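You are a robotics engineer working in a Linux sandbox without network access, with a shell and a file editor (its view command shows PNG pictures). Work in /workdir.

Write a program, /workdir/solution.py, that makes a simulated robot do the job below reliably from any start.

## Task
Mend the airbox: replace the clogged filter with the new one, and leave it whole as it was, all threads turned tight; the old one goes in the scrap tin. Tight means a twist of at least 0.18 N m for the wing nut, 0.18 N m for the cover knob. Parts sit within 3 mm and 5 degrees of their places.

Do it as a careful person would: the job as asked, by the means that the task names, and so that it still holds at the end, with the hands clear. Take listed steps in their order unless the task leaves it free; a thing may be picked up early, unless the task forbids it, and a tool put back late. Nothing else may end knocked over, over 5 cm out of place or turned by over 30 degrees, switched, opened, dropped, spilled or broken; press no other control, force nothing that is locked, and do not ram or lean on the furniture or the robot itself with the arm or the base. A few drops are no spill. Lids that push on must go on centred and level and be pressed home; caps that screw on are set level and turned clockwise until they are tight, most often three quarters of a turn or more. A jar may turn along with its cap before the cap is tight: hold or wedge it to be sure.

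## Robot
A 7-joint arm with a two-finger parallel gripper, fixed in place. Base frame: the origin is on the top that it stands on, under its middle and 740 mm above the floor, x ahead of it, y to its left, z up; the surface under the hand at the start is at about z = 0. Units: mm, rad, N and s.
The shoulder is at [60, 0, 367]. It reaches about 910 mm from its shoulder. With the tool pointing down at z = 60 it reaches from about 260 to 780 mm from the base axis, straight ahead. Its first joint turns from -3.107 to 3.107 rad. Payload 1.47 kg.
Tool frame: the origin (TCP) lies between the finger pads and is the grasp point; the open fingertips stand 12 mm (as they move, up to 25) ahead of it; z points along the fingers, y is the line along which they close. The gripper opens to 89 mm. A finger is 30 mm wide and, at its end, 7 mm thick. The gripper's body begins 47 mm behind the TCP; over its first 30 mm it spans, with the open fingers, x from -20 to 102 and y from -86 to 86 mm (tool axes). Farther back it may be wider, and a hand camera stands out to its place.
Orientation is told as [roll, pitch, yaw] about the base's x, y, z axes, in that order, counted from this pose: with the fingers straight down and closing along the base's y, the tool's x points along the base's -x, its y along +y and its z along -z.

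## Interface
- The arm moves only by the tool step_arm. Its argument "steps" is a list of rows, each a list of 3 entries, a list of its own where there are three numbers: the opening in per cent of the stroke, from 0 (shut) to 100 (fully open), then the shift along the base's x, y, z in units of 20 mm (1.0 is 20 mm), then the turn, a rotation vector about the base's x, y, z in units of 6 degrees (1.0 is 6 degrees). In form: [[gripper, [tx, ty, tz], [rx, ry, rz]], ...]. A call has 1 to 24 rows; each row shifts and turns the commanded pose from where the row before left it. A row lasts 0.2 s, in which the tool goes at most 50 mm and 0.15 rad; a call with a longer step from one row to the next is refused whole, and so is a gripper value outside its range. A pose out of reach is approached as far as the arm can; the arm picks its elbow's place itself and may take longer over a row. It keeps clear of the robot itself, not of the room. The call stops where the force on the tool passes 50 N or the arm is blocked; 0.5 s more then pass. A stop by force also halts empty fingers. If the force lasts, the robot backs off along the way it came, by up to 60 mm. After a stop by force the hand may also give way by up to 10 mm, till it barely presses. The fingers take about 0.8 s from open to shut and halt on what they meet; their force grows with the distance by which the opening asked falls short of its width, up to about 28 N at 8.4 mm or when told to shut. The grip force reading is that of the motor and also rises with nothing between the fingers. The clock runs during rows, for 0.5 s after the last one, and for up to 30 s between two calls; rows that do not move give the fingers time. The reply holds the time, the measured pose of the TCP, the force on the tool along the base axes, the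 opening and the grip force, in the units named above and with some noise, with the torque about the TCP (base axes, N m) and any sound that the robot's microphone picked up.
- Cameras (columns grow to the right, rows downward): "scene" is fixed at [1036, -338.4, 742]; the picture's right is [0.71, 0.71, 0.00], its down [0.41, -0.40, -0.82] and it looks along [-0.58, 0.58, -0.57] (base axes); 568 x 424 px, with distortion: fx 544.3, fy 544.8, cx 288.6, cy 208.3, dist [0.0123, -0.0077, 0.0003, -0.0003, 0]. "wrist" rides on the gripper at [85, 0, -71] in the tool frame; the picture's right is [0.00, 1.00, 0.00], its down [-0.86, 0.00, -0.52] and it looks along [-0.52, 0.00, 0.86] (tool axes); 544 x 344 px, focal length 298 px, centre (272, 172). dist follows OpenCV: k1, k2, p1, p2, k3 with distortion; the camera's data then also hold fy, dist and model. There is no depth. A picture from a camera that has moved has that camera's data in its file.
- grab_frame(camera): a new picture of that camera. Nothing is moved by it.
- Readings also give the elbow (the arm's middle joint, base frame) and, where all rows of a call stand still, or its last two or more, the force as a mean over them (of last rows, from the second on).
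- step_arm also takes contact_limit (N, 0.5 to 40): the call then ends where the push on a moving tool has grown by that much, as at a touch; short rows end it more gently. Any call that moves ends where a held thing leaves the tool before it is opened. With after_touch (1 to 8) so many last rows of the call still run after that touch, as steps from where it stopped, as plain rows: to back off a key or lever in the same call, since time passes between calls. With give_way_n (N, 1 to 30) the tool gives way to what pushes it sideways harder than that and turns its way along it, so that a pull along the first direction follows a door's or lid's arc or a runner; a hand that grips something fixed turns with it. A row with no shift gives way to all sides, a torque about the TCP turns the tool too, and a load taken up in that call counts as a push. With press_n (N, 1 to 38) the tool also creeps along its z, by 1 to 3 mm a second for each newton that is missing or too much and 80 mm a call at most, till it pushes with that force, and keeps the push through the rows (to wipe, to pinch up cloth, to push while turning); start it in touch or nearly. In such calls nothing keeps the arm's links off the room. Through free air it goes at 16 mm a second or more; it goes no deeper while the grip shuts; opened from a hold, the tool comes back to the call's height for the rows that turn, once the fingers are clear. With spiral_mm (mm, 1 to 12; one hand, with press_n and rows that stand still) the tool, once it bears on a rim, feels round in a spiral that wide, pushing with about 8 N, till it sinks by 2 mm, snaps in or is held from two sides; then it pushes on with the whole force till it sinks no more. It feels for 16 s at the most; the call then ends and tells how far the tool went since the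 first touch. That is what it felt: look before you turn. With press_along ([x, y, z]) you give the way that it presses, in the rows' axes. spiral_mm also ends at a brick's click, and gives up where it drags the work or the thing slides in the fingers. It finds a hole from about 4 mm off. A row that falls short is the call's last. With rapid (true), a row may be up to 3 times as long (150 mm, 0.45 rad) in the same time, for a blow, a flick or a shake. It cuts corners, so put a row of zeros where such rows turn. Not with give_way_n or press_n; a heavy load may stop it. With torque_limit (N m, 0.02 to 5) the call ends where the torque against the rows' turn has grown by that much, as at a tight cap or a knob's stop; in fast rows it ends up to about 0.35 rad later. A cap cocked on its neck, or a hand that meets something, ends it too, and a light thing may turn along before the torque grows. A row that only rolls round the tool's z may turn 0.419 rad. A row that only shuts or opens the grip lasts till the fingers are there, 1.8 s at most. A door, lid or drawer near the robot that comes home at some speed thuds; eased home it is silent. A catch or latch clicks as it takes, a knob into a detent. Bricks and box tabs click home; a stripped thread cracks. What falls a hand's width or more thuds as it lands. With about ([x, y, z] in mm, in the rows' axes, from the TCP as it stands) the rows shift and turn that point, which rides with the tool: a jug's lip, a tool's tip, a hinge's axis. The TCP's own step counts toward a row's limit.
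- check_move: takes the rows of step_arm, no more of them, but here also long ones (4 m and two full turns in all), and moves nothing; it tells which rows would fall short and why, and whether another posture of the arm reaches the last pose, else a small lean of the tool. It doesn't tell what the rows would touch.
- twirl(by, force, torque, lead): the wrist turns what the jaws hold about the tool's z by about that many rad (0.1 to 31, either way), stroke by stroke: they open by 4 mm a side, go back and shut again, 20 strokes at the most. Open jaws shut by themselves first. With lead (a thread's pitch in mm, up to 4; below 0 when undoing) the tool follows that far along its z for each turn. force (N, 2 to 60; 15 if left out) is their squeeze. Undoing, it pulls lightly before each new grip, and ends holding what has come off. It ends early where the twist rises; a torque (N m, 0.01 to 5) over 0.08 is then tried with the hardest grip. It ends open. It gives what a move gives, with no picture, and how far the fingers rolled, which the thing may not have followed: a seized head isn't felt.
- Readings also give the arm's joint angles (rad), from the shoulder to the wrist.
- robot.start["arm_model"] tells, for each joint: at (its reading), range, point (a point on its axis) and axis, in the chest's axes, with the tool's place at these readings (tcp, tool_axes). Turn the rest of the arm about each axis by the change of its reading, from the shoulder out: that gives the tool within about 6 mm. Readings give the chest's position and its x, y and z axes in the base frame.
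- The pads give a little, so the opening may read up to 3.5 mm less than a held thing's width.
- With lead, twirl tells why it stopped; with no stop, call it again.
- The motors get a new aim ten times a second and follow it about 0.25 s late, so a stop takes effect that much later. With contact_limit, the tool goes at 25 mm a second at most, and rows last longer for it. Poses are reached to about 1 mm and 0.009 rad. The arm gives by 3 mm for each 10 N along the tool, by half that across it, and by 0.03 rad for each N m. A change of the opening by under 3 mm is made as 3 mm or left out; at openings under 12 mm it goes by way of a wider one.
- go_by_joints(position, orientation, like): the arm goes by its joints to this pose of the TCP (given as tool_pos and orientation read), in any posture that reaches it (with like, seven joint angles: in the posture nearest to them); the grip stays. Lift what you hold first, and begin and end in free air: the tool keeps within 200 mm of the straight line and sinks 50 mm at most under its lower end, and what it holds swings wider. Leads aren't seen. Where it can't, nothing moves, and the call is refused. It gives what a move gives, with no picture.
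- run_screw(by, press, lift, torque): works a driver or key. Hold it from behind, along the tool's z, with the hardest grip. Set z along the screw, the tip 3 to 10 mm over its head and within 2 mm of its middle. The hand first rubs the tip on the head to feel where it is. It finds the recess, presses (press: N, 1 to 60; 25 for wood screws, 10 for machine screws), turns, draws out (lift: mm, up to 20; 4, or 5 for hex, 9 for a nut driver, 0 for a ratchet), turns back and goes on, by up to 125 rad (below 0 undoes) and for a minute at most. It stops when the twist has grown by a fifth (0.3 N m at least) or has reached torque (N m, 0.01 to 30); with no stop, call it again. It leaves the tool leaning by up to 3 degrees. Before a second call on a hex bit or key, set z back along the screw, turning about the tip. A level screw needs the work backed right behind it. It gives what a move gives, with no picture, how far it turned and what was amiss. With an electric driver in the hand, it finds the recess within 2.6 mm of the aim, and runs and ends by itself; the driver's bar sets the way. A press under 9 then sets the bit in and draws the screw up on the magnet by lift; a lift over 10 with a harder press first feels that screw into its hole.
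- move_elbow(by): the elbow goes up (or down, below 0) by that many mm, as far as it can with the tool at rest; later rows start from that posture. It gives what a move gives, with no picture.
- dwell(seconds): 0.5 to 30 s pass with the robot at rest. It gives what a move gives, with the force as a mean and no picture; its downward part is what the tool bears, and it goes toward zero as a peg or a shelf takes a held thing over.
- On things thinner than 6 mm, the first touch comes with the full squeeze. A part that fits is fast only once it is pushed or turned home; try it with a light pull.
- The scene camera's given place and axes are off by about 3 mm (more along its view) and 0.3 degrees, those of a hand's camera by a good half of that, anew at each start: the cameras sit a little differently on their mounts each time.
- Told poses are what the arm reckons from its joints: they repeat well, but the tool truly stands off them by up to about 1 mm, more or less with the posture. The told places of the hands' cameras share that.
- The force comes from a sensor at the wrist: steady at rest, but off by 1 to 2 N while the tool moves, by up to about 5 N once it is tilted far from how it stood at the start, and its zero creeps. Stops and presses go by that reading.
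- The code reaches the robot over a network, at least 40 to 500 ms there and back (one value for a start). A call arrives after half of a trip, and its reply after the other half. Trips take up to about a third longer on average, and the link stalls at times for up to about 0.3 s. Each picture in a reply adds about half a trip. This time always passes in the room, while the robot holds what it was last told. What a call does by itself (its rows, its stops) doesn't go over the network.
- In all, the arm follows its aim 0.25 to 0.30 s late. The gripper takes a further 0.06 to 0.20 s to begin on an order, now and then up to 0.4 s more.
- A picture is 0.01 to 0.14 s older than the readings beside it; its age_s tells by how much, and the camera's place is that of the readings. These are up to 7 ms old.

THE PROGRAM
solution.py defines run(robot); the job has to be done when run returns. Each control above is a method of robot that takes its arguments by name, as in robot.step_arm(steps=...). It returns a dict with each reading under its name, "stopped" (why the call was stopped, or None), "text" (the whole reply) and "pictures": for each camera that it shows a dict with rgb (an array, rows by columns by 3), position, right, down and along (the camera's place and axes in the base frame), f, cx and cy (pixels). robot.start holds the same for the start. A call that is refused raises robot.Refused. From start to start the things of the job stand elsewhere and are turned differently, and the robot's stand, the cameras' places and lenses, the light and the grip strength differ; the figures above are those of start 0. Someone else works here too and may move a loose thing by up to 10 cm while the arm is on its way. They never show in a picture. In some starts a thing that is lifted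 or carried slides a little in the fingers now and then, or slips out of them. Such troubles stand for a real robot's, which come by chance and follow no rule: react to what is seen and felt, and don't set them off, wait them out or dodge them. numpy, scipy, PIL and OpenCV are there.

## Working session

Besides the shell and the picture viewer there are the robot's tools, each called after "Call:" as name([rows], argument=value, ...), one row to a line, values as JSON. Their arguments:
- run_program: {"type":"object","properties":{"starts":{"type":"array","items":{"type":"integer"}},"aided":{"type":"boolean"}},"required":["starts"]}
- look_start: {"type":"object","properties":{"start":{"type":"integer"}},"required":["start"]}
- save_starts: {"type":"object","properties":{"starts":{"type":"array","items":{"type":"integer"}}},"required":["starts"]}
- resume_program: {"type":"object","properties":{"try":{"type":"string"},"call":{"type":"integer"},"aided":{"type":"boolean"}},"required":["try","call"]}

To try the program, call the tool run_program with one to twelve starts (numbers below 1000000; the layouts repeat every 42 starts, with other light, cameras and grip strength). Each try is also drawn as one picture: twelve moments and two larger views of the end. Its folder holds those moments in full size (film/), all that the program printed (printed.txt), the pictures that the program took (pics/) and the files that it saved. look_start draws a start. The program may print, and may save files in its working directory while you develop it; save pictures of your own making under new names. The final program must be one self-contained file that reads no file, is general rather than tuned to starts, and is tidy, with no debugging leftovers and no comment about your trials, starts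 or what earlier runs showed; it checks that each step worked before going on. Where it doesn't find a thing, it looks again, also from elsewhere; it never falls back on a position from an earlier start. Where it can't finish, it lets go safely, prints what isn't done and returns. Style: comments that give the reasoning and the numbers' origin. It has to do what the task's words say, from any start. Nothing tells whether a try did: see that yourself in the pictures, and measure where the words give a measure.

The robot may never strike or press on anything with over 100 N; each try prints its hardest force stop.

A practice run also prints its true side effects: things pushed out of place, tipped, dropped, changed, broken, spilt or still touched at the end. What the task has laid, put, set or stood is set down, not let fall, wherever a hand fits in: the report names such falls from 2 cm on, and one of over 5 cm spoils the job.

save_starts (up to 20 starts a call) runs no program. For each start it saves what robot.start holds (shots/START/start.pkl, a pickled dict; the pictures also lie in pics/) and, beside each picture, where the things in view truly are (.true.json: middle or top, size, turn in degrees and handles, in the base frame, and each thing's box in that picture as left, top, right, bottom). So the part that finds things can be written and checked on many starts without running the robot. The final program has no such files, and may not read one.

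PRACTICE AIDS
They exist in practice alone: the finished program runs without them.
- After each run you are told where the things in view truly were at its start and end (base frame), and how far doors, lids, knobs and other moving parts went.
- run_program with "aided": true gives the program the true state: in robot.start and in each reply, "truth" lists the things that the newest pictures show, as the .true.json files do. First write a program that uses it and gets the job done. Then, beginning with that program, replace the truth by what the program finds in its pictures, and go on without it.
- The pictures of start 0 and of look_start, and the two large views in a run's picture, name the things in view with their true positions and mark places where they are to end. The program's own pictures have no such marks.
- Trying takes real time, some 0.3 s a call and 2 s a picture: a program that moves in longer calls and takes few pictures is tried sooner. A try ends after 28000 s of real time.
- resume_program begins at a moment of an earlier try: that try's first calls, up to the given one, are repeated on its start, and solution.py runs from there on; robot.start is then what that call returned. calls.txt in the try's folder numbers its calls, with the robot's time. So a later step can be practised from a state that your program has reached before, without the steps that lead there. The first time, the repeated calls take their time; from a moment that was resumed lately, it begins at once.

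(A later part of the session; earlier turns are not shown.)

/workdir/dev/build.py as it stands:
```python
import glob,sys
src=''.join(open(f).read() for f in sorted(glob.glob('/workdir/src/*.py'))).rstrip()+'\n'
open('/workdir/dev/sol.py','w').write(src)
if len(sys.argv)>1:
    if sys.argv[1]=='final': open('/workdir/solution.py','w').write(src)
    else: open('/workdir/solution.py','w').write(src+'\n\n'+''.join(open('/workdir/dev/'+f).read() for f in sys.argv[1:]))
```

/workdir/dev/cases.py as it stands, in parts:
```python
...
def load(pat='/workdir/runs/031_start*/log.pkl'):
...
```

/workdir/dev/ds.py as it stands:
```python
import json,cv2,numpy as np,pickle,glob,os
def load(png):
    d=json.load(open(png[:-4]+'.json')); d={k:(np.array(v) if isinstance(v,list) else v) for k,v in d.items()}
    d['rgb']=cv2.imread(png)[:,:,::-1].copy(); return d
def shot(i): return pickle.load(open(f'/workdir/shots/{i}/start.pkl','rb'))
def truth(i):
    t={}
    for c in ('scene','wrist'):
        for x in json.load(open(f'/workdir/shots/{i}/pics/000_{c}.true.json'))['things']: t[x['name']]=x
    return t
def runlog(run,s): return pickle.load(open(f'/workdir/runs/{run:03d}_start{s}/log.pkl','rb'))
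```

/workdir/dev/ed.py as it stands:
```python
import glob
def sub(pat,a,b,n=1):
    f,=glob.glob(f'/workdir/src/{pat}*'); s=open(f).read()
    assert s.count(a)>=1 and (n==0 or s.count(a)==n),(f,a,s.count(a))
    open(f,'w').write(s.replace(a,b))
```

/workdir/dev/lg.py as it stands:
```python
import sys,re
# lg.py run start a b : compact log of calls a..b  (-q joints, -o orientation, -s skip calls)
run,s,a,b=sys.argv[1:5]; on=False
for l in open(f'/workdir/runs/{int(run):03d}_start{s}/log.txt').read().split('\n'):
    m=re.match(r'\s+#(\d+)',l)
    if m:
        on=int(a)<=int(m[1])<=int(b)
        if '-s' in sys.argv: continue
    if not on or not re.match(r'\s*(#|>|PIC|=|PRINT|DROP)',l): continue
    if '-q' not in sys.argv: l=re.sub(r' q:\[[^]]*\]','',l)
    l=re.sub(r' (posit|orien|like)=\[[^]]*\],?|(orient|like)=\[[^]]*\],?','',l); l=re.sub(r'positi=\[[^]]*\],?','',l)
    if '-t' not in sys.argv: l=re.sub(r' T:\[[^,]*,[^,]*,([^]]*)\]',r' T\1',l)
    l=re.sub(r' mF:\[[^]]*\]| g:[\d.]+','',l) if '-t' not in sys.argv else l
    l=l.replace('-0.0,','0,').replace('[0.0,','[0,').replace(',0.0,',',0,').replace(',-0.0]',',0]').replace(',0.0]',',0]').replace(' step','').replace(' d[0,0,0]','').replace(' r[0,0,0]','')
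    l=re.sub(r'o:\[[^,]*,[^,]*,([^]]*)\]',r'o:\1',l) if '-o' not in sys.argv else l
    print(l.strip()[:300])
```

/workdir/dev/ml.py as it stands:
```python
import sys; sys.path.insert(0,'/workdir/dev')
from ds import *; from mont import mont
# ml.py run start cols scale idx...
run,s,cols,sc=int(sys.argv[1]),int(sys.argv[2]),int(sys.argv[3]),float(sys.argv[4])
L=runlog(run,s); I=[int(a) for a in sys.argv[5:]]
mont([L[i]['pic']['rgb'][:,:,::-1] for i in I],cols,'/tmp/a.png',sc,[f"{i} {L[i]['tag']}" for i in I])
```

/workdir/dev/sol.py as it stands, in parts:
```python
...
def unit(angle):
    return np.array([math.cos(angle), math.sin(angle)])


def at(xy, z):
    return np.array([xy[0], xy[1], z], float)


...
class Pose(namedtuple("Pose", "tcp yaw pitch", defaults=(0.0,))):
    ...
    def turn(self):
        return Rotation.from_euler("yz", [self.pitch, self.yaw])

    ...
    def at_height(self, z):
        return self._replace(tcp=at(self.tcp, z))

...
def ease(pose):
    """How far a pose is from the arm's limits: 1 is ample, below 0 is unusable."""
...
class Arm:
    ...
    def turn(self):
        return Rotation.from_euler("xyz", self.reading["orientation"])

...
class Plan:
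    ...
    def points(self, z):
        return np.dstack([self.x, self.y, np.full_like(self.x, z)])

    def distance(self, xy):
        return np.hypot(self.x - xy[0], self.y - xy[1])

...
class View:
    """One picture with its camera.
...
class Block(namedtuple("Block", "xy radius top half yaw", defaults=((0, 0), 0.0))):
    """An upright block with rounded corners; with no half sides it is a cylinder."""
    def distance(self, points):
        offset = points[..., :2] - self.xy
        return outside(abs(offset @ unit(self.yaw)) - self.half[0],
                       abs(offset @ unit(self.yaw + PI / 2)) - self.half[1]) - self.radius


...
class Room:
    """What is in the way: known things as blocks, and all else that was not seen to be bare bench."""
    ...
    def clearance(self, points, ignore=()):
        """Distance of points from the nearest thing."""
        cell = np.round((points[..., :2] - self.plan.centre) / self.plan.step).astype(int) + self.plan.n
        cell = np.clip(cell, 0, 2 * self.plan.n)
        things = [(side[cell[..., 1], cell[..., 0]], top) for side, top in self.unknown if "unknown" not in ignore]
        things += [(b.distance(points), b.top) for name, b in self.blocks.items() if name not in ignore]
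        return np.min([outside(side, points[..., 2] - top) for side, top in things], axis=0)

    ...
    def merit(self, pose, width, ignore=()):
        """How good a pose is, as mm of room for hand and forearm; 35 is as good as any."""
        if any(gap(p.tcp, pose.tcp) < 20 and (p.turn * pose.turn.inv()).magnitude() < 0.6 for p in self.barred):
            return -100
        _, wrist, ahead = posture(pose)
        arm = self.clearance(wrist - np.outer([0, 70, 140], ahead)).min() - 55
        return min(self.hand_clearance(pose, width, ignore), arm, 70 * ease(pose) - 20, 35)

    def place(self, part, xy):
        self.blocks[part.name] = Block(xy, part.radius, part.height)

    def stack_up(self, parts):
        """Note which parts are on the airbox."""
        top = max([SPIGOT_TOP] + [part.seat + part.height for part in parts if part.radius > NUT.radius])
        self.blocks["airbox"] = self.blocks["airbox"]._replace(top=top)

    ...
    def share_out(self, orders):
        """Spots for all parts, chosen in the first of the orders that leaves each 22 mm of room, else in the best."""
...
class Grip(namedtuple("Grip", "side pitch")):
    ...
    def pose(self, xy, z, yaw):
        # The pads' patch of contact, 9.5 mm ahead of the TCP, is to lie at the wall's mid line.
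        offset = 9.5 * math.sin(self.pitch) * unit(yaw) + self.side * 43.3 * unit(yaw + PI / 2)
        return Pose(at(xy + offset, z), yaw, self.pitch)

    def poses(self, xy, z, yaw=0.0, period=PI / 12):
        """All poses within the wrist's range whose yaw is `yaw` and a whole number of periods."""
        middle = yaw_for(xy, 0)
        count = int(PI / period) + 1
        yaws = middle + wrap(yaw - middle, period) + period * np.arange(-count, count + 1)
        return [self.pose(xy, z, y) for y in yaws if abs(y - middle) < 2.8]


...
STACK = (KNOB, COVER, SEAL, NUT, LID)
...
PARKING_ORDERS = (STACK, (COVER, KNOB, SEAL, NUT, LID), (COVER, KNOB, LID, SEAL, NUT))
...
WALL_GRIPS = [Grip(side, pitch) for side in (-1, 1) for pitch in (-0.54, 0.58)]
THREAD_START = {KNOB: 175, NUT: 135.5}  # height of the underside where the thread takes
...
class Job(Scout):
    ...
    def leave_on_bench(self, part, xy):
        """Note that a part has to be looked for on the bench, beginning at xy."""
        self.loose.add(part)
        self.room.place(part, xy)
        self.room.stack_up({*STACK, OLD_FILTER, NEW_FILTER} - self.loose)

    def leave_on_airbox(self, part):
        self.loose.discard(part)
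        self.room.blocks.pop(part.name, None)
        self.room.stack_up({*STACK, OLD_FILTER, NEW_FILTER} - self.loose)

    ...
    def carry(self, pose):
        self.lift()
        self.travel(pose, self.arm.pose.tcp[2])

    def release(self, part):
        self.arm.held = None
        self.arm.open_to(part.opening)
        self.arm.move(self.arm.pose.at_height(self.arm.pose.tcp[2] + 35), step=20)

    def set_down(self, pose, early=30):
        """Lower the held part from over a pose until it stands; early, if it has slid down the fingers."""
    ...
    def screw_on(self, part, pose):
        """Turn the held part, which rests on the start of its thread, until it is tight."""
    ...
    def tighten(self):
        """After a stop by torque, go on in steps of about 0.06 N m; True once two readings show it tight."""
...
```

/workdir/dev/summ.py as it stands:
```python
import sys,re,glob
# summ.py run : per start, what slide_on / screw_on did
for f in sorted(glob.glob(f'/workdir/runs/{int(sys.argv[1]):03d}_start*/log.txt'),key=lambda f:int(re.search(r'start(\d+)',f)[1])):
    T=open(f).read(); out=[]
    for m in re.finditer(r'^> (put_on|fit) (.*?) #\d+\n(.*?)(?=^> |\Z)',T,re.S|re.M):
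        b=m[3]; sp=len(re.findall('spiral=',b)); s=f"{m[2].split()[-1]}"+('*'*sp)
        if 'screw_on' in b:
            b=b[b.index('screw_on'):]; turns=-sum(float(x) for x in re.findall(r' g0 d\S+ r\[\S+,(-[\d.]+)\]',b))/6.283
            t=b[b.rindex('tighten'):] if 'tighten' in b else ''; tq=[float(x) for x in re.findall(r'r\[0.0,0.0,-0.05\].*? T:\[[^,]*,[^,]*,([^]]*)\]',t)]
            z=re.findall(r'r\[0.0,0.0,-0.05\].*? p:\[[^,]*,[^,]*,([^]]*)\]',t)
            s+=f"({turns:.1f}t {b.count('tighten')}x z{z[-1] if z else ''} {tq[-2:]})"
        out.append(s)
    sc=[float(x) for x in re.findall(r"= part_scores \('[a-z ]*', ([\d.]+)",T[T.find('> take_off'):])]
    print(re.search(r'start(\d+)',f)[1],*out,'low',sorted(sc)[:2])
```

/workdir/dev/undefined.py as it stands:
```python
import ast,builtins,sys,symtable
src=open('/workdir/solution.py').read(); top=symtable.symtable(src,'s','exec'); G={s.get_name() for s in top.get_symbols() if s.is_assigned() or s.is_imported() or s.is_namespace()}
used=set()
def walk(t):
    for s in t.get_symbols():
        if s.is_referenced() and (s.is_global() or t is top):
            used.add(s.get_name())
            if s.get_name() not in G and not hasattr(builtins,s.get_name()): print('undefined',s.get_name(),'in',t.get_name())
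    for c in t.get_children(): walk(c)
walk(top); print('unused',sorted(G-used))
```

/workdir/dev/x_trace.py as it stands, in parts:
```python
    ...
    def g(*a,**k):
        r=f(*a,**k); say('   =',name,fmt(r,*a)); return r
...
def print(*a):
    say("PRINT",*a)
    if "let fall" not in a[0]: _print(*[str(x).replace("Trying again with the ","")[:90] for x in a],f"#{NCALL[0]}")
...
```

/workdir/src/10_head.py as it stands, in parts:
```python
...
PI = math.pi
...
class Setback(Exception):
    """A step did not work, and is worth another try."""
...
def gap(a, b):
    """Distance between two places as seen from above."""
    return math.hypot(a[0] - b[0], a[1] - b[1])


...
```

```bash
cd /workdir/dev && cat > t_room.py <<'E'
import pickle,sys,glob,re,time,cv2,numpy as np
import sol; from sol import *
import os
def rooms():
    if os.path.exists('/tmp/rooms.pkl'): D=pickle.load(open('/tmp/rooms.pkl','rb'))
    else:
        D={}
        for f in sorted(glob.glob('/workdir/runs/0[2-9]*_start*/log.pkl'),reverse=True):
            s=int(re.search(r'start(\d+)',f)[1])%42
            if s in D or int(f.split('/')[3][:3])<24: continue
            try:
                L=pickle.load(open(f,'rb'))
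                hi=[e for e in L if 'survey/look_round' in e['tag'] and e['tcp'][2]>350][-4:]; e=[e for e in L if e.get('axis') is not None][-1]
                tr={x['name']:x for k in L[:12] for x in k['truth']}; tr['air scrap'],tr['new filter'],hi[3]
                D[s]=(hi,e['mount'],e['wood'],e['axis'],tr)
            except Exception as ex: pass
        pickle.dump(D,open('/tmp/rooms.pkl','wb'))
    for s,(hi,mount,wood,axis,tr) in sorted(D.items()):
        views=[View(e['pic'],mount,(e['tcp'],e['axes'],e['width']),wood) for e in hi]; t=tr['air scrap']
        yield s,Room(axis,views,{'airbox':Block(axis,78,169),'stud':Block(axis,20,188),'tin':Block(np.array(t['top'][:2]),0,28,(75,75),np.radians(t['yaw'])),'new filter':Block(np.array(tr['new filter']['centre'][:2]),58,46)})
def draw(room,extra=()):
    P=room.plan.points(0); im=np.full(P.shape[:2]+(3,),200,np.uint8)
    im[room.unknown[0][0]<0]=130; im[room.unknown[1][0]<0]=70
    for n,b in room.blocks.items(): im[b.distance(P)<2]={'cover knob':(0,0,0),'seal':(0,0,255),'wing nut':(0,200,255),'airbox':(255,0,0),'new filter':(0,120,255),'cover':(120,0,120)}.get(n,(60,120,60))
    px=lambda p:tuple(np.round((p[:2]-room.plan.centre)/4+room.plan.n).astype(int).tolist())
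    for a,b in extra: cv2.line(im,px(a),px(b),(255,0,255),2)
    return im[::-1].copy()
E
cat > t_nf.py <<'E'
from t_room import *
from multiprocessing import Pool
def best(room,xy,name,floor=0):
    return max(min(room.merit(q,42,[name]) for q in (p,p.at_height(243))) for g in WALL_GRIPS for p in g.poses(xy,46+floor,period=0.3))
def job(a):
    s,room=a; nf=room.blocks['new filter'].xy
    spots=room.share_out(PARKING_ORDERS); room.stack_up([]); free=best(room,nf,'new filter')
    for q in STACK: room.place(q,spots[q])
    m=best(room,nf,'new filter'); t=best(room,room.blocks['tin'].xy,'tin',4); rng=np.random.default_rng(s); M=[]
    for _ in range(200):
        xy=nf+rng.uniform(40,100)*unit(rng.uniform(0,7))
        if room.clearance(at(xy,0),['new filter'])>58+5: M.append(round(best(room,xy,'new filter')))
        if len(M)==8: break
    return f"{s}: free {free:.0f} parked {m:.0f} tin {t:.0f} moved {sorted(M)[:4]}"
if __name__=='__main__':
    print(*Pool(8).map(job,list(rooms())),sep='\n')
E
rm -f /tmp/rooms.pkl; nproc; time python3 t_nf.py
```

```text
2
0: free 33 parked 28 tin 35 moved [35, 35, 35, 35]
1: free 35 parked 35 tin 35 moved [35, 35, 35, 35]
2: free 27 parked 27 tin 35 moved [25, 30, 32, 34]
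3: free 28 parked 17 tin 35 moved [7, 12, 25, 30]
4: free 16 parked 16 tin 35 moved [8, 10, 12, 15]
5: free 35 parked 35 tin 35 moved [31, 35, 35, 35]
6: free 35 parked 24 tin 35 moved [20, 22, 22, 22]
7: free 19 parked 19 tin 35 moved [19, 20, 23, 23]
8: free 23 parked 17 tin 35 moved [19, 19, 19, 20]
9: free 35 parked 35 tin 35 moved [30, 34, 34, 35]
10: free 21 parked 21 tin 35 moved [11, 17, 19, 20]
11: free 22 parked 18 tin 35 moved [2, 4, 6, 8]
12: free 35 parked 35 tin 35 moved [30, 34, 35, 35]
13: free 28 parked 19 tin 35 moved [22, 23, 23, 25]
14: free 17 parked 17 tin 35 moved [7, 8, 9, 13]
15: free 35 parked 35 tin 35 moved [35, 35, 35, 35]
16: free 35 parked 21 tin 35 moved [16, 35, 35, 35]
17: free 32 parked 32 tin 35 moved [22, 23, 25, 28]
18: free 35 parked 28 tin 35 moved [33, 35, 35, 35]
19: free 25 parked 22 tin 35 moved [18, 18, 18]
20: free 25 parked 25 tin 35 moved [35, 35, 35, 35]
21: free 35 parked 35 tin 35 moved [22, 27, 28, 28]
22: free 35 parked 35 tin 35 moved [35, 35, 35, 35]
23: free 35 parked 35 tin 35 moved [30, 34, 35, 35]
24: free 35 parked 35 tin 35 moved [17, 19, 34, 35]
25: free 24 parked 24 tin 33 moved [29, 30, 31, 31]
26: free 35 parked 23 tin 25 moved [22, 23, 27, 28]
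27: free 25 parked 16 tin 32 moved [11, 14, 16, 16]
28: free 21 parked 4 tin 35 moved [8, 9, 16, 17]
29: free 27 parked 27 tin 35 moved [20, 23, 23, 26]
real	0m42.467s
user	1m14.985s
sys	0m5.212s
```

```bash
cd /workdir/dev && python3 - <<'E'
from ed import sub
J='60'
sub('40','''        if any(gap(p.tcp, pose.tcp) < 20 and (p.turn * pose.turn.inv()).magnitude() < 0.6 for p in self.barred):
            return -100
''','''        bars = sum(np.linalg.norm(p.tcp - pose.tcp) < 20 and (p.turn * pose.turn.inv()).magnitude() < 0.6
                   for p in self.barred)
''')
sub('40','70 * ease(pose) - 20, 35)','70 * ease(pose) - 20, 35) - 40 * bars')
sub('40','# poses on the way down to which the hand has met something','# poses to which the hand did not get')
sub(J,'''        self.carry(pose)
        self.set_down(pose)
        self.leave_on_bench(part, xy)
''','''        self.carry(pose)
        try:
            self.set_down(pose)
        except Blocked:
            self.room.blocks[f"something at {xy}"] = Block(xy, part.radius, 25)
            raise
        self.leave_on_bench(part, xy)
''')
sub(J,'''"""Turn the held part, which rests on the start of its thread, until it is tight."""''','''"""Turn the held part from the start of its thread until it is tight; returns the turns that took."""''')
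sub(J,'''and self.tighten():
                    return
''','''and self.tighten():
                    return (n * stroke + pose.yaw - arm.pose.yaw) / (2 * PI)
''')
sub(J,'''        if part in THREAD_START:
            self.screw_on(part, pose)
        self.release(part)
        self.leave_on_airbox(part)
''','''        # The threads' pitch is 1 mm, and the parts draw up about 1 mm before they reach their seats.
        short = part in THREAD_START and THREAD_START[part] - part.seat - self.screw_on(part, pose) > 3
        self.release(part)
        self.leave_on_airbox(part)
        if short:
            raise Setback(f"the {part.name} binds before it is home")
''')
E
python3 build.py x_log.py x_trace.py && python3 undefined.py
```

```text
unused ['STK']
```

Call:
run_program(starts=[28,27,29,51,55,70,43,44,48,49,53,62], aided=true)

```text
start 28: the program ran to its end; ended at 1005 s after 527 calls; force stops 0; side effects: none; picture: runs/034_start28/film.png
truly, at the start (base frame, mm): new filter middle [201.0, 154.0, 23.0], turned 51.0 degrees; airbox cover middle [380.0, 240.0, 117.0], turned 0.0 degrees; cover knob middle [380.0, 240.0, 178.0], turned 0.0 degrees; air scrap top [557.0, 162.0, 4.0], turned 14.0 degrees; leaflet middle [458.0, 462.0, 133.0], turned 2.0 degrees
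truly, at the end (base frame, mm): airbox cover middle [380.0, 241.0, 117.0], turned 0.0 degrees; cover knob middle [380.0, 240.0, 178.0], turned 42.0 degrees; clogged filter middle [564.0, 167.0, 27.0], turned -1.0 degrees; air scrap top [557.0, 162.0, 4.0], turned 14.0 degrees; leaflet middle [458.0, 462.0, 133.0], turned 2.0 degrees; scrap tin middle [557.0, 162.0, 14.0], turned 14.0 degrees
The airbox is mended, and the clogged filter is in the tin. #526

start 27: the program ran to its end; ended at 987 s after 540 calls; force stops 0; side effects: none; picture: runs/034_start27/film.png
truly, at the start (base frame, mm): new filter middle [233.0, 45.0, 23.0], turned 121.0 degrees; airbox cover middle [403.0, -63.0, 117.0], turned -45.0 degrees; cover knob middle [403.0, -63.0, 178.0], turned -45.0 degrees; air scrap top [543.0, -219.0, 4.0], turned -48.0 degrees
truly, at the end (base frame, mm): airbox cover middle [403.0, -63.0, 117.0], turned -44.0 degrees; cover knob middle [403.0, -63.0, 178.0], turned -18.0 degrees; clogged filter middle [540.0, -219.0, 27.0], turned -45.0 degrees; air scrap top [543.0, -219.0, 4.0], turned -48.0 degrees; scrap tin middle [543.0, -219.0, 14.0], turned -48.0 degrees; leaflet middle [706.0, -10.0, 133.0], turned -51.0 degrees
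The airbox is mended, and the clogged filter is in the tin. #539

start 29: the program ran to its end; ended at 1016 s after 574 calls; force stops 0; side effects: none; picture: runs/034_start29/film.png
truly, at the start (base frame, mm): new filter middle [189.0, 331.0, 23.0], turned -27.0 degrees; airbox cover middle [380.0, 240.0, 117.0], turned 0.0 degrees; cover knob middle [380.0, 240.0, 178.0], turned 0.0 degrees; air scrap top [599.0, 283.0, 4.0], turned 12.0 degrees
truly, at the end (base frame, mm): airbox cover middle [381.0, 241.0, 117.0], turned 15.0 degrees; cover knob middle [380.0, 240.0, 178.0], turned -92.0 degrees; clogged filter middle [597.0, 283.0, 27.0], turned -1.0 degrees; air scrap top [599.0, 283.0, 4.0], turned 12.0 degrees; scrap tin middle [599.0, 283.0, 14.0], turned 12.0 degrees; leaflet middle [509.0, 522.0, 133.0], turned 1.0 degrees
new filter: the new filter has been moved. #291
filter lid: it slipped out of the fingers. #332
The airbox is mended, and the clogged filter is in the tin. #572

start 51: the program ran to its end; ended at 1056 s after 579 calls; force stops 0; side effects: none; picture: runs/034_start51/film.png
truly, at the start (base frame, mm): new filter middle [262.0, 260.0, 23.0], turned -122.0 degrees; airbox cover middle [430.0, 290.0, 117.0], turned 0.0 degrees; cover knob middle [430.0, 290.0, 178.0], turned 0.0 degrees; air scrap top [664.0, 269.0, 4.0], turned -37.0 degrees
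truly, at the end (base frame, mm): airbox cover middle [429.0, 290.0, 117.0], turned -1.0 degrees; cover knob middle [430.0, 290.0, 178.0], turned -137.0 degrees; clogged filter middle [662.0, 265.0, 27.0], turned 1.0 degrees; air scrap top [664.0, 269.0, 4.0], turned -37.0 degrees; leaflet middle [513.0, 571.0, 133.0], turned -2.0 degrees; scrap tin middle [664.0, 269.0, 14.0], turned -37.0 degrees
The airbox is mended, and the clogged filter is in the tin. #578

start 55: the program ran to its end; ended at 911 s after 583 calls; force stops 0; side effects: none; picture: runs/034_start55/film.png
truly, at the start (base frame, mm): new filter middle [269.0, 189.0, 23.0], turned 109.0 degrees; airbox cover middle [430.0, 290.0, 117.0], turned 0.0 degrees; cover knob middle [430.0, 290.0, 178.0], turned 0.0 degrees; air scrap top [617.0, 279.0, 4.0], turned 6.0 degrees
truly, at the end (base frame, mm): airbox cover middle [430.0, 290.0, 117.0], turned -15.0 degrees; cover knob middle [430.0, 290.0, 178.0], turned -33.0 degrees; clogged filter middle [611.0, 280.0, 27.0], turned -1.0 degrees; air scrap top [617.0, 279.0, 4.0], turned 6.0 degrees; leaflet middle [502.0, 523.0, 133.0], turned -9.0 degrees; scrap tin middle [617.0, 279.0, 14.0], turned 6.0 degrees
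filter lid: it slipped out of the fingers. #312
wing nut: the wing nut has been moved. #360
The airbox is mended, and the clogged filter is in the tin. #581

start 70: the program ran to its end; ended at 1079 s after 692 calls; force stops 0; side effects: none; picture: runs/034_start70/film.png
truly, at the start (base frame, mm): new filter middle [201.0, 154.0, 23.0], turned 51.0 degrees; airbox cover middle [380.0, 240.0, 117.0], turned 0.0 degrees; cover knob middle [380.0, 240.0, 178.0], turned 0.0 degrees; air scrap top [557.0, 162.0, 4.0], turned 14.0 degrees; leaflet middle [458.0, 462.0, 133.0], turned 2.0 degrees
truly, at the end (base frame, mm): airbox cover middle [380.0, 241.0, 117.0], turned 0.0 degrees; cover knob middle [380.0, 240.0, 178.0], turned 80.0 degrees; clogged filter middle [551.0, 161.0, 27.0], turned 0.0 degrees; air scrap top [557.0, 162.0, 4.0], turned 14.0 degrees; leaflet middle [458.0, 462.0, 133.0], turned 2.0 degrees; scrap tin middle [557.0, 162.0, 14.0], turned 14.0 degrees
The airbox is mended, and the clogged filter is in the tin. #691

start 43: the program ran to its end; ended at 1023 s after 540 calls; force stops 0; side effects: none; picture: runs/034_start43/film.png
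truly, at the start (base frame, mm): new filter middle [144.0, -488.0, 23.0], turned 30.0 degrees; airbox cover middle [290.0, -630.0, 117.0], turned -90.0 degrees; cover knob middle [290.0, -630.0, 178.0], turned -90.0 degrees; air scrap top [200.0, -789.0, 4.0], turned -122.0 degrees; gear cover middle [345.0, -100.0, 23.0], turned -90.0 degrees; vent plug middle [258.0, -195.0, 9.0], turned -90.0 degrees
truly, at the end (base frame, mm): airbox cover middle [291.0, -630.0, 117.0], turned -45.0 degrees; cover knob middle [290.0, -630.0, 178.0], turned -84.0 degrees; clogged filter middle [205.0, -785.0, 27.0], turned -140.0 degrees; air scrap top [200.0, -789.0, 4.0], turned -122.0 degrees; leaflet middle [525.0, -657.0, 133.0], turned -82.0 degrees; scrap tin middle [200.0, -789.0, 14.0], turned -122.0 degrees
filter lid: it slipped out of the fingers. #307
The airbox is mended, and the clogged filter is in the tin. #538

start 44: the program ran to its end; ended at 888 s after 552 calls; force stops 0; side effects: none; picture: runs/034_start44/film.png
truly, at the start (base frame, mm): new filter middle [304.0, 142.0, 23.0], turned 132.0 degrees; airbox cover middle [480.0, 240.0, 117.0], turned 0.0 degrees; cover knob middle [480.0, 240.0, 178.0], turned 0.0 degrees; air scrap top [688.0, 250.0, 4.0], turned 11.0 degrees
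truly, at the end (base frame, mm): airbox cover middle [481.0, 240.0, 117.0], turned -4.0 degrees; cover knob middle [480.0, 240.0, 178.0], turned -9.0 degrees; clogged filter middle [685.0, 249.0, 27.0], turned -17.0 degrees; air scrap top [688.0, 250.0, 4.0], turned 11.0 degrees; leaflet middle [523.0, 471.0, 133.0], turned -5.0 degrees; scrap tin middle [688.0, 250.0, 14.0], turned 11.0 degrees
cover: it slipped out of the fingers. #466
The airbox is mended, and the clogged filter is in the tin. #550

start 48: the program ran to its end; ended at 879 s after 518 calls; force stops 0; side effects: none; picture: runs/034_start48/film.png
truly, at the start (base frame, mm): new filter middle [219.0, -344.0, 23.0], turned 175.0 degrees; airbox cover middle [290.0, -530.0, 117.0], turned -90.0 degrees; cover knob middle [290.0, -530.0, 178.0], turned -90.0 degrees; air scrap top [282.0, -785.0, 4.0], turned -68.0 degrees
truly, at the end (base frame, mm): airbox cover middle [290.0, -530.0, 117.0], turned -90.0 degrees; cover knob middle [290.0, -530.0, 178.0], turned 132.0 degrees; clogged filter middle [282.0, -783.0, 27.0], turned -54.0 degrees; air scrap top [282.0, -785.0, 4.0], turned -68.0 degrees; scrap tin middle [282.0, -785.0, 14.0], turned -68.0 degrees; leaflet middle [556.0, -742.0, 133.0], turned -89.0 degrees
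The airbox is mended, and the clogged filter is in the tin. #517

start 49: the program ran to its end; ended at 801 s after 516 calls; force stops 0; side effects: none; picture: runs/034_start49/film.png
truly, at the start (base frame, mm): new filter middle [59.0, 394.0, 23.0], turned 141.0 degrees; airbox cover middle [170.0, 509.0, 117.0], turned 45.0 degrees; cover knob middle [170.0, 509.0, 178.0], turned 45.0 degrees; air scrap top [367.0, 640.0, 4.0], turned 36.0 degrees
truly, at the end (base frame, mm): new filter middle [76.0, 416.0, 54.0], turned 146.0 degrees; filter lid middle [450.0, 348.0, 12.0], turned -15.0 degrees; stud seal middle [440.0, 437.0, 6.0], turned -34.0 degrees; airbox cover middle [281.0, 339.0, 51.0], turned 30.0 degrees; wing nut middle [460.0, 508.0, 10.0], turned 178.0 degrees; cover knob middle [391.0, 487.0, 10.0], turned -165.0 degrees; clogged filter middle [370.0, 642.0, 27.0], turned 43.0 degrees; air scrap top [367.0, 640.0, 4.0], turned 36.0 degrees; leaflet middle [49.0, 715.0, 133.0], turned 44.0 degrees
new filter: it slipped out of the fingers. #287
new filter: the new filter has been moved. #316
new filter: the new filter has been moved. #346
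new filter: the new filter has been moved. #377
new filter: the new filter has been moved. #410
new filter: the new filter has been moved. #443
new filter: the new filter has been moved. #480
Giving up: the new filter has been moved. Not done: fit the new filter, put on the filter  #514

start 53: the program ran to its end; ended at 892 s after 585 calls; force stops 0; side effects: none; picture: runs/034_start53/film.png
truly, at the start (base frame, mm): new filter middle [198.0, 247.0, 23.0], turned 12.0 degrees; airbox cover middle [380.0, 240.0, 117.0], turned 0.0 degrees; cover knob middle [380.0, 240.0, 178.0], turned 0.0 degrees; air scrap top [600.0, 207.0, 4.0], turned 17.0 degrees
truly, at the end (base frame, mm): airbox cover middle [380.0, 239.0, 117.0], turned -15.0 degrees; cover knob middle [380.0, 240.0, 178.0], turned -137.0 degrees; clogged filter middle [608.0, 211.0, 27.0], turned 0.0 degrees; air scrap top [600.0, 207.0, 4.0], turned 17.0 degrees; scrap tin middle [600.0, 207.0, 14.0], turned 17.0 degrees; leaflet middle [588.0, 491.0, 133.0], turned -5.0 degrees
filter lid: it slipped out of the fingers. #239
filter lid: it slipped out of the fingers. #256
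The airbox is mended, and the clogged filter is in the tin. #582

start 62: the program ran to its end; ended at 1048 s after 594 calls; force stops 0; side effects: none; picture: runs/034_start62/film.png
truly, at the start (base frame, mm): new filter middle [197.0, 188.0, 23.0], turned 133.0 degrees; airbox cover middle [330.0, 290.0, 117.0], turned 0.0 degrees; cover knob middle [330.0, 290.0, 178.0], turned 0.0 degrees; air scrap top [452.0, 140.0, 4.0], turned -33.0 degrees; leaflet middle [367.0, 542.0, 133.0], turned -1.0 degrees; scrap tin middle [452.0, 140.0, 14.0], turned -33.0 degrees
truly, at the end (base frame, mm): airbox cover middle [330.0, 291.0, 117.0], turned -15.0 degrees; cover knob middle [330.0, 290.0, 178.0], turned -99.0 degrees; clogged filter middle [448.0, 139.0, 27.0], turned 1.0 degrees; air scrap top [452.0, 140.0, 4.0], turned -33.0 degrees; leaflet middle [367.0, 542.0, 133.0], turned -1.0 degrees; scrap tin middle [452.0, 140.0, 14.0], turned -33.0 degrees
The airbox is mended, and the clogged filter is in the tin. #593
```

```bash
cd /workdir && python3 dev/lg.py 34 49 268 330 | cut -c1-220 | head -90; grep -h DROP runs/034*/log.txt
```

```text
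#268 472 n6 g47 d[-48.9,0.8,-0.1] r[-0.31,-0.49,0.08]  p:[299.2,604.3,240.5] o:-0.52 F:[0.4,-0.5,-0.7] T0.0 w:42.1
#269 474 n1 g100  p:[298.3,604.1,240.3] o:-0.52 T0.0 w:88.9
#270 475 n1 g100  p:[298.3,604.1,240.3] o:-0.52 T0.0 w:88.9
PIC 14 scrap/look_at new filter:[59, 394, 23]y141t0 filter lid:[450, 348, 12]y-15t0 stud seal:[440, 437, 6]y-34t0 airbox cover:[281, 339, 51]y30t0 wing nut:[460, 508, 10]y178t0 cover knob:[391, 487, 10]y-165t0 clogged fi
= part_scores ('clogged filter', 1.0, [367.0, 640.0])
= find_tin (0.86, [365.6137191385067, 640.1396531035521])
> fit new filter #271
>> sight new filter #271
#272 478 n8 g100 d[-283.8,-189.8,-0.2]  p:[14.7,414.4,239.7] o:-0.52 F:[0.5,-0.3,-0.4] T0.0 w:88.9
#273 479 n1 g100  p:[14.7,414.3,239.6] o:-0.52 T0.0 w:88.9
#274 480 n1 g100  p:[14.7,414.3,239.6] o:-0.52 T0.0 w:88.9
PIC 15 pick_up_filter/sight/search_part/viewpoints/look_at new filter:[59, 394, 23]y141t0 filter lid:[450, 348, 12]y-15t0 airbox cover:[281, 339, 51]y30t0 cover knob:[391, 487, 10]y-165t0 clogged filter:[370, 642, 27]y43
= part_scores ('new filter', 1.0, [59.0, 390.0])
#276 482 n7 g100 d[10.4,-17.1,0] r[-0.1,-0.09,-0.7]  p:[24.7,397.9,240.3] o:-1.215 F:[0.7,-0.4,-0.2] T-0.01 w:88.9
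#277 485 n7 g100 d[10.6,-17.2,-0.1] r[-0.13,0,-0.69]  p:[35.3,380.4,240.1] o:-1.911 F:[0.1,-0.6,-0.1] T-0.01 w:88.9
#278 487 n7 g100 d[10.5,-17.1,0] r[-0.1,0.08,-0.69]  p:[46.4,363.8,239.8] o:-2.606 F:[0.6,-0.4,-0.3] T-0.04 w:88.9
#279 489 n7 g100 d[10.3,-17.3,0.1] r[-0.02,0.13,-0.69]  p:[56.4,346.1,240.4] o:2.979 F:[0.5,-0.7,-0.6] T-0.05 w:88.9
#280 490 n1 g47  p:[56.1,346.2,240.4] o:2.983 T-0.03 w:42.1
#281 493 n6 g47 d[0.1,0,-162.1]  p:[56.5,346.7,78.4] o:2.986 F:[0.7,-0.3,-0.4] T-0.02 w:42.1
#282 494 n1 g47  p:[56.4,346.2,78.2] o:2.986 T-0.02 w:42.1
PIC 16 fit/pick_up_filter/grasp new filter:[59, 394, 23]y141t0 airbox cover:[281, 339, 51]y30t0 cover knob:[391, 487, 10]y-165t0
= part_scores ('new filter', 1.0, [59.0, 392.0])
#284 495 n1 g47 d[1.0,3.3,-0.1]  p:[57.9,349.3,78.3] o:2.988 F:[0.8,-0.4,-0.9] T-0.02 w:42.1
#285 497 n7 g47 d[0,0,-32.1] contac=4 p:[57.9,350.1,46.2] o:2.986 F:[0.5,-0.4,-0.7] T-0.03 w:42.1
#286 498 n1 g0  p:[58.1,349.7,46.5] o:2.976 T-0.03 w:26.5
>> slide_on #286
#287 501 n7 g0 d[0,0,197.5]  p:[57.8,349.3,243.1] o:2.976 F:[0.2,-0.5,-1.5] T-0.04 w:26.0
PRINT Trying again with the new filter: it slipped out of the fingers.
> after_slip new filter #287
#288 504 n1 g47  p:[122.0,410.1,243.3] o:3.136 T-0.06 w:41.6
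DROP new filter hand [122.0, 410.0, 243.0] fall 197 r 109 -> [72.0, 423.0, 54.0] tilt 42 moved 52 #291
> fit new filter #291
>> sight new filter #291
#292 509 n5 g47 d[50.0,0,-3.3] r[0,-0.54,0.01]  p:[172.2,410.1,239.6] o:3.141 F:[0.2,-0.8,-0.7] T0.01 w:41.6
#293 510 n1 g100  p:[172.3,410.1,239.7] o:3.141 T0.0 w:88.9
#294 511 n1 g100  p:[172.3,410.1,239.7] o:3.141 T0.01 w:88.9
PIC 19 pick_up_filter/sight/search_part/viewpoints/look_at new filter:[72, 423, 54]y138t42 filter lid:[450, 348, 12]y-15t0 stud seal:[440, 437, 6]y-34t0 airbox cover:[281, 339, 51]y30t0 wing nut:[460, 508, 10]y178t0 cove
= part_scores ('new filter', 0.0, [86.0, 418.0])
#296 513 n2 g100 d[0,0,60.1]  p:[171.6,410.0,299.8] o:3.14 F:[0.3,-0.5,-0.8] T0.01 w:88.9
#297 514 n3 g100 r[0,0,-1.05]  p:[171.6,410.2,299.7] o:2.087 F:[0,-0.5,-0.3] T0.01 w:88.9
#298 516 n2 g100 d[-49.9,0.1,0.1] r[0,0,0.12]  p:[121.9,410.2,300.5] o:2.208 F:[0.4,-0.2,-0.5] T0.0 w:88.9
#299 516 n1 g100 d[0,0,-0.1]  p:[121.9,410.3,300.4] o:2.206 F:[0.5,-0.2,-0.6] T0.01 w:88.9
#300 517 n1 g100  p:[121.9,410.3,300.4] o:2.206 T0.01 w:88.9
PIC 20 pick_up_filter/sight/search_part/viewpoints/look_round new filter:[72, 423, 54]y138t42 filter lid:[450, 348, 12]y-15t0 stud seal:[440, 437, 6]y-34t0 airbox cover:[281, 339, 51]y30t0 wing nut:[460, 508, 10]y178t0 c
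#302 520 n5 g100 r[0,0,1.57]  p:[121.8,410.1,299.6] o:-2.503 F:[0.3,-0.4,-0.2] T0.01 w:88.9
#303 520 n1 g100  p:[122.2,410.2,299.9] o:-2.508 T0.0 w:88.9
PIC 21 pick_up_filter/sight/search_part/viewpoints/look_round new filter:[72, 423, 54]y138t42 filter lid:[450, 348, 12]y-15t0 stud seal:[440, 437, 6]y-34t0 airbox cover:[281, 339, 51]y30t0 wing nut:[460, 508, 10]y178t0 c
#305 523 n5 g100 r[0,0,1.57]  p:[122.3,410.0,299.8] o:-0.927 F:[0.3,-0.8,-0.5] T0.0 w:88.9
#306 524 n1 g100  p:[122.1,410.0,299.8] o:-0.932 T0.0 w:88.9
PIC 22 pick_up_filter/sight/search_part/viewpoints/look_round new filter:[72, 423, 54]y138t42 filter lid:[450, 348, 12]y-15t0 stud seal:[440, 437, 6]y-34t0 airbox cover:[281, 339, 51]y30t0 wing nut:[460, 508, 10]y178t0 c
#308 526 n5 g100 r[0,0,1.57]  p:[121.5,410.1,299.6] o:0.64 F:[0.4,-0.4,-0.1] T0.0 w:88.9
#309 527 n1 g100  p:[121.6,410.2,299.7] o:0.635 T0.01 w:88.9
PIC 23 pick_up_filter/sight/search_part/viewpoints/look_round new filter:[72, 423, 54]y138t42 filter lid:[450, 348, 12]y-15t0 stud seal:[440, 437, 6]y-34t0 airbox cover:[281, 339, 51]y30t0 wing nut:[460, 508, 10]y178t0 c
= part_scores ('new filter', 0.16, [68.0, 421.0])
= part_scores ('new filter', 0.0, [60.0, 418.0])
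= part_scores ('new filter', 0.2, [74.0, 413.0])
= part_scores ('new filter', 0.68, [65.0, 418.0])
#311 530 n6 g100 d[-32.4,-17.7,-30.1] r[-0.11,0.27,-0.47]  p:[89.6,391.9,270.1] o:0.168 F:[0.6,-0.4,-0.5] T-0.01 w:88.9
#312 532 n6 g100 d[-32.4,-17.5,-30.1] r[0.02,0.29,-0.47]  p:[57.6,375.6,239.6] o:-0.302 F:[0.4,-0.8,-0.7] T-0.05 w:88.9
#313 533 n1 g47  p:[57.6,375.2,239.6] o:-0.3 T-0.04 w:42.1
#314 535 n6 g47 d[-0.1,-0.2,-161.9]  p:[57.0,375.8,78.1] o:-0.298 F:[0.5,-0.5,-0.9] T-0.03 w:42.1
#315 536 n1 g47  p:[57.2,374.5,78.0] o:-0.298 T-0.03 w:42.1
PIC 24 fit/pick_up_filter/grasp new filter:[72, 423, 54]y138t42 filter lid:[450, 348, 12]y-15t0 stud seal:[440, 437, 6]y-34t0 airbox cover:[281, 339, 51]y30t0 wing nut:[460, 508, 10]y178t0 cover knob:[391, 487, 10]y-165t
= part_scores ('new filter', 0.29, [77.0, 441.0])
PRINT Trying again with the new filter: the new filter has been moved.
> fit new filter #316
>> sight new filter #316
#317 538 n4 g47 d[0,0,162.0]  p:[56.8,374.2,239.8] o:-0.299 F:[0.3,-0.7,-1.0] T-0.05 w:42.1
#318 540 n5 g47 d[-40.3,55.8,0.1] r[-0.16,-0.56,0.04]  p:[17.3,431.3,240.0] o:-0.262 F:[0.3,-0.3,-0.7] T0.01 w:42.1
#319 542 n1 g100  p:[17.3,431.5,240.2] o:-0.262 T0.01 w:88.4
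#320 542 n1 g100  p:[17.3,431.5,240.2] o:-0.262 T0.0 w:88.4
PIC 25 pick_up_filter/sight/search_part/viewpoints/look_at new filter:[72, 423, 54]y138t42 filter lid:[450, 348, 12]y-15t0 stud seal:[440, 437, 6]y-34t0 airbox cover:[281, 339, 51]y30t0 wing nut:[460, 508, 10]y178t0 cove
= part_scores ('new filter', 0.25, [90.0, 410.0])
#322 544 n2 g100 d[0,0,60.0]  p:[16.4,430.8,299.7] o:-0.262 F:[0.2,-0.2,-0.8] T0.01 w:88.4
#323 545 n3 g100 r[0,0,1.15]  p:[16.7,431.0,299.6] o:0.893 F:[0.2,-0.5,-0.6] T0.01 w:88.4
#324 546 n2 g100 d[48.3,-13.1,0.1] r[0,0,-0.11]  p:[64.7,417.5,299.9] o:0.775 F:[0.3,0.3,-0.5] T0.0 w:88.4
#325 548 n1 g100  p:[64.8,417.5,299.8] o:0.775 F:[0,-0.4,-0.7] T0.01 w:88.4
#326 548 n1 g100  p:[64.7,417.5,299.9] o:0.775 T0.01 w:88.4
PIC 26 pick_up_filter/sight/search_part/viewpoints/look_round new filter:[72, 423, 54]y138t42 filter lid:[450, 348, 12]y-15t0 stud seal:[440, 437, 6]y-34t0 airbox cover:[281, 339, 51]y30t0 wing nut:[460, 508, 10]y178t0 c
#328 551 n5 g100 r[0,0,-1.57]  p:[64.5,417.6,299.7] o:-0.801 F:[0.2,-0.3,-0.6] T0.0 w:88.4
#329 552 n1 g100  p:[64.3,417.5,299.7] o:-0.798 T0.01 w:88.4
PIC 27 pick_up_filter/sight/search_part/viewpoints/look_round new filter:[72, 423, 54]y138t42 filter lid:[450, 348, 12]y-15t0 stud seal:[440, 437, 6]y-34t0 airbox cover:[281, 339, 51]y30t0 wing nut:[460, 508, 10]y178t0 c
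DROP filter lid hand [510.0, -60.0, 153.0] fall 116 r 326 -> [505.0, -59.0, 12.0] tilt 0 moved 5 #336
DROP filter lid hand [100.0, -540.0, 233.0] fall 197 r 210 -> [61.0, -521.0, 12.0] tilt 0 moved 43 #311
DROP cover hand [591.0, 38.0, 304.0] fall 187 r 229 -> [568.0, 38.0, 51.0] tilt 0 moved 23 #470
DROP new filter hand [122.0, 410.0, 243.0] fall 197 r 109 -> [72.0, 423.0, 54.0] tilt 42 moved 52 #291
DROP filter lid hand [161.0, 411.0, 235.0] fall 198 r 279 -> [152.0, 443.0, 12.0] tilt 0 moved 33 #243
DROP filter lid hand [152.0, 442.0, 138.0] fall 102 r 305 -> [155.0, 441.0, 12.0] tilt 0 moved 3 #260
DROP filter lid hand [580.0, 22.0, 201.0] fall 165 r 308 -> [578.0, 19.0, 12.0] tilt 0 moved 3 #316
```

```bash
cd /workdir && grep "^> " runs/034_start70/log.txt | tr '\n' ' '; echo; grep "^> " runs/034_start28/log.txt | tr '\n' ' '; echo; python3 dev/summ.py 34
```

```text
> survey #1 > take_off cover knob #32 > take_off cover #91 > take_off seal #106 > take_off wing nut #129 > take_off filter lid #225 > scrap clogged filter #239 > fit new filter #266 > put_on filter lid #287 > put_on wing nut #309 > put_on seal #474 > put_on cover #495 > put_on cover knob #517 > withdraw #691 
> survey #1 > take_off cover knob #32 > take_off cover #92 > take_off seal #107 > take_off wing nut #130 > take_off filter lid #226 > scrap clogged filter #240 > fit new filter #263 > put_on filter lid #287 > put_on wing nut #309 > put_on seal #419 > put_on cover #441 > put_on cover knob #461 > withdraw #526 
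27 filter* lid nut(7.0t 1x z157.0 [0.32, 0.35]) seal* cover knob(6.7t 1x z196.4 [0.34, 0.32]) low [0.51, 0.91]
28 filter lid nut(7.1t 1x z156.9 [0.46, 0.61]) seal* cover knob(6.7t 1x z196.3 [0.31, 0.33]) low [0.47, 0.84]
29 filter filter lid lid nut(6.5t 1x z156.7 [0.29, 0.4]) seal* cover knob(6.7t 1x z196.4 [0.31, 0.31]) low [0.35, 0.38]
43 filter lid lid nut(6.5t 1x z157.8 [0.37, 0.49]) seal* cover knob(6.7t 1x z196.6 [0.25, 0.4]) low [0.53, 0.72]
44 filter lid nut(7.0t 1x z156.9 [0.31, 0.36]) seal* cover cover* knob(6.7t 1x z195.8 [0.35, 0.41]) low [0.52, 0.61]
48 filter lid nut(6.6t 1x z157.5 [0.43, 0.44]) seal* cover knob(6.7t 1x z196.2 [0.38, 0.38]) low [0.48, 0.48]
49 filter filter filter filter filter filter filter filter low [0.0, 0.0]
51 filter lid nut(6.5t 1x z157.7 [0.38, 0.42]) seal* cover* knob(6.8t 1x z196.2 [0.35, 0.37]) low [0.35, 0.41]
53 filter lid* nut(7.0t 1x z156.8 [0.37, 0.46]) seal* cover knob*(6.7t 1x z196.1 [0.35, 0.32]) low [0.43, 0.46]
55 filter lid lid nut nut(7.0t 1x z157.0 [0.37, 0.43]) seal* cover knob(7.5t 1x z196.9 [0.3, 0.41]) low [0.0, 0.61]
62 filter lid nut(7.1t 1x z156.8 [0.35, 0.41]) seal* cover* knob(6.7t 1x z195.7 [0.36, 0.38]) low [0.0, 0.0]
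70 filter lid nut(7.0t 1x z157.1 [0.36, 0.66]) seal* cover knob(6.7t 1x z196.6 [0.28, 0.31]) low [0.0, 0.0]
```

```bash
cd /workdir && python3 dev/ml.py 34 49 3 1.0 19 20 21 22 23 24; python3 dev/lg.py 34 70 309 370 -s | cut -c1-160 | head -40
```

```text
> put_on wing nut #309
>> pick_up wing nut #309
>>> sight wing nut #309
PIC 19 pick_up/sight/search_part/viewpoints/look_at new filter:[380, 240, 89]y50t0 filter lid:[380, 240, 117]y0t0 stud seal:[499, -1, 6]y-47t0 airbox cover:[320
= part_scores ('wing nut', 0.51, [677.0, 48.0])
PIC 20 sight/stand_up/search_fallen/viewpoints/look_at new filter:[380, 240, 89]y50t0 filter lid:[380, 240, 117]y0t0 stud seal:[499, -1, 6]y-47t0 airbox cover:[
= part_scores ('wing nut', 0.43, [677.0, 47.0])
PIC 21 pick_up/sight/stand_up/search_fallen/look_closely new filter:[380, 240, 89]y50t0 airbox cover:[320, 30, 51]y0t0 wing nut:[568, 21, 10]y119t0 cover knob:[
PIC 22 pick_up/sight/stand_up/search_fallen/look_closely new filter:[380, 240, 89]y50t0 stud seal:[499, -1, 6]y-47t0 airbox cover:[320, 30, 51]y0t0 wing nut:[56
PIC 23 pick_up/sight/stand_up/search_fallen/look_closely new filter:[380, 240, 89]y50t0 stud seal:[499, -1, 6]y-47t0 airbox cover:[320, 30, 51]y0t0 wing nut:[56
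= part_scores ('wing nut', 0.0, [504.0, 30.0])
= part_scores ('wing nut', 0.0, [504.0, 30.0])
= part_scores ('wing nut', 0.01, [564.0, 39.0])
= part_scores ('wing nut', 0.0, [463.0, 28.0])
= part_scores ('wing nut', 0.07, [622.0, -13.0])
PIC 24 sight/stand_up/search_fallen/viewpoints/look_round new filter:[380, 240, 89]y50t0 stud seal:[499, -1, 6]y-47t0 airbox cover:[320, 30, 51]y0t0 wing nut:[5
PIC 25 sight/stand_up/search_fallen/viewpoints/look_round new filter:[380, 240, 89]y50t0 filter lid:[380, 240, 117]y0t0 stud seal:[499, -1, 6]y-47t0 airbox cove
PIC 26 sight/stand_up/search_fallen/viewpoints/look_round new filter:[380, 240, 89]y50t0 filter lid:[380, 240, 117]y0t0 stud seal:[499, -1, 6]y-47t0 airbox cove
PIC 27 sight/stand_up/search_fallen/viewpoints/look_round new filter:[380, 240, 89]y50t0 filter lid:[380, 240, 117]y0t0 stud seal:[499, -1, 6]y-47t0 airbox cove
= part_scores ('wing nut', 0.96, [567.0, 21.0])
= part_scores ('wing nut', 1.0, [567.0, 20.0])
= part_scores ('wing nut', 1.0, [567.0, 20.0])
= part_scores ('wing nut', 0.71, [567.0, 21.0])
PIC 28 pick_up/sight/stand_up/search_fallen/look_closely new filter:[380, 240, 89]y50t0 stud seal:[499, -1, 6]y-47t0 airbox cover:[320, 30, 51]y0t0 wing nut:[56
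PIC 29 pick_up/sight/stand_up/search_fallen/look_closely new filter:[380, 240, 89]y50t0 stud seal:[499, -1, 6]y-47t0 airbox cover:[320, 30, 51]y0t0 wing nut:[56
PIC 30 pick_up/sight/stand_up/search_fallen/look_closely new filter:[380, 240, 89]y50t0 stud seal:[499, -1, 6]y-47t0 airbox cover:[320, 30, 51]y0t0 wing nut:[56
= part_scores ('wing nut', 0.73, [567.0, 20.0])
= part_scores ('wing nut', 1.0, [567.0, 20.0])
= part_scores ('wing nut', 1.0, [567.0, 21.0])
```

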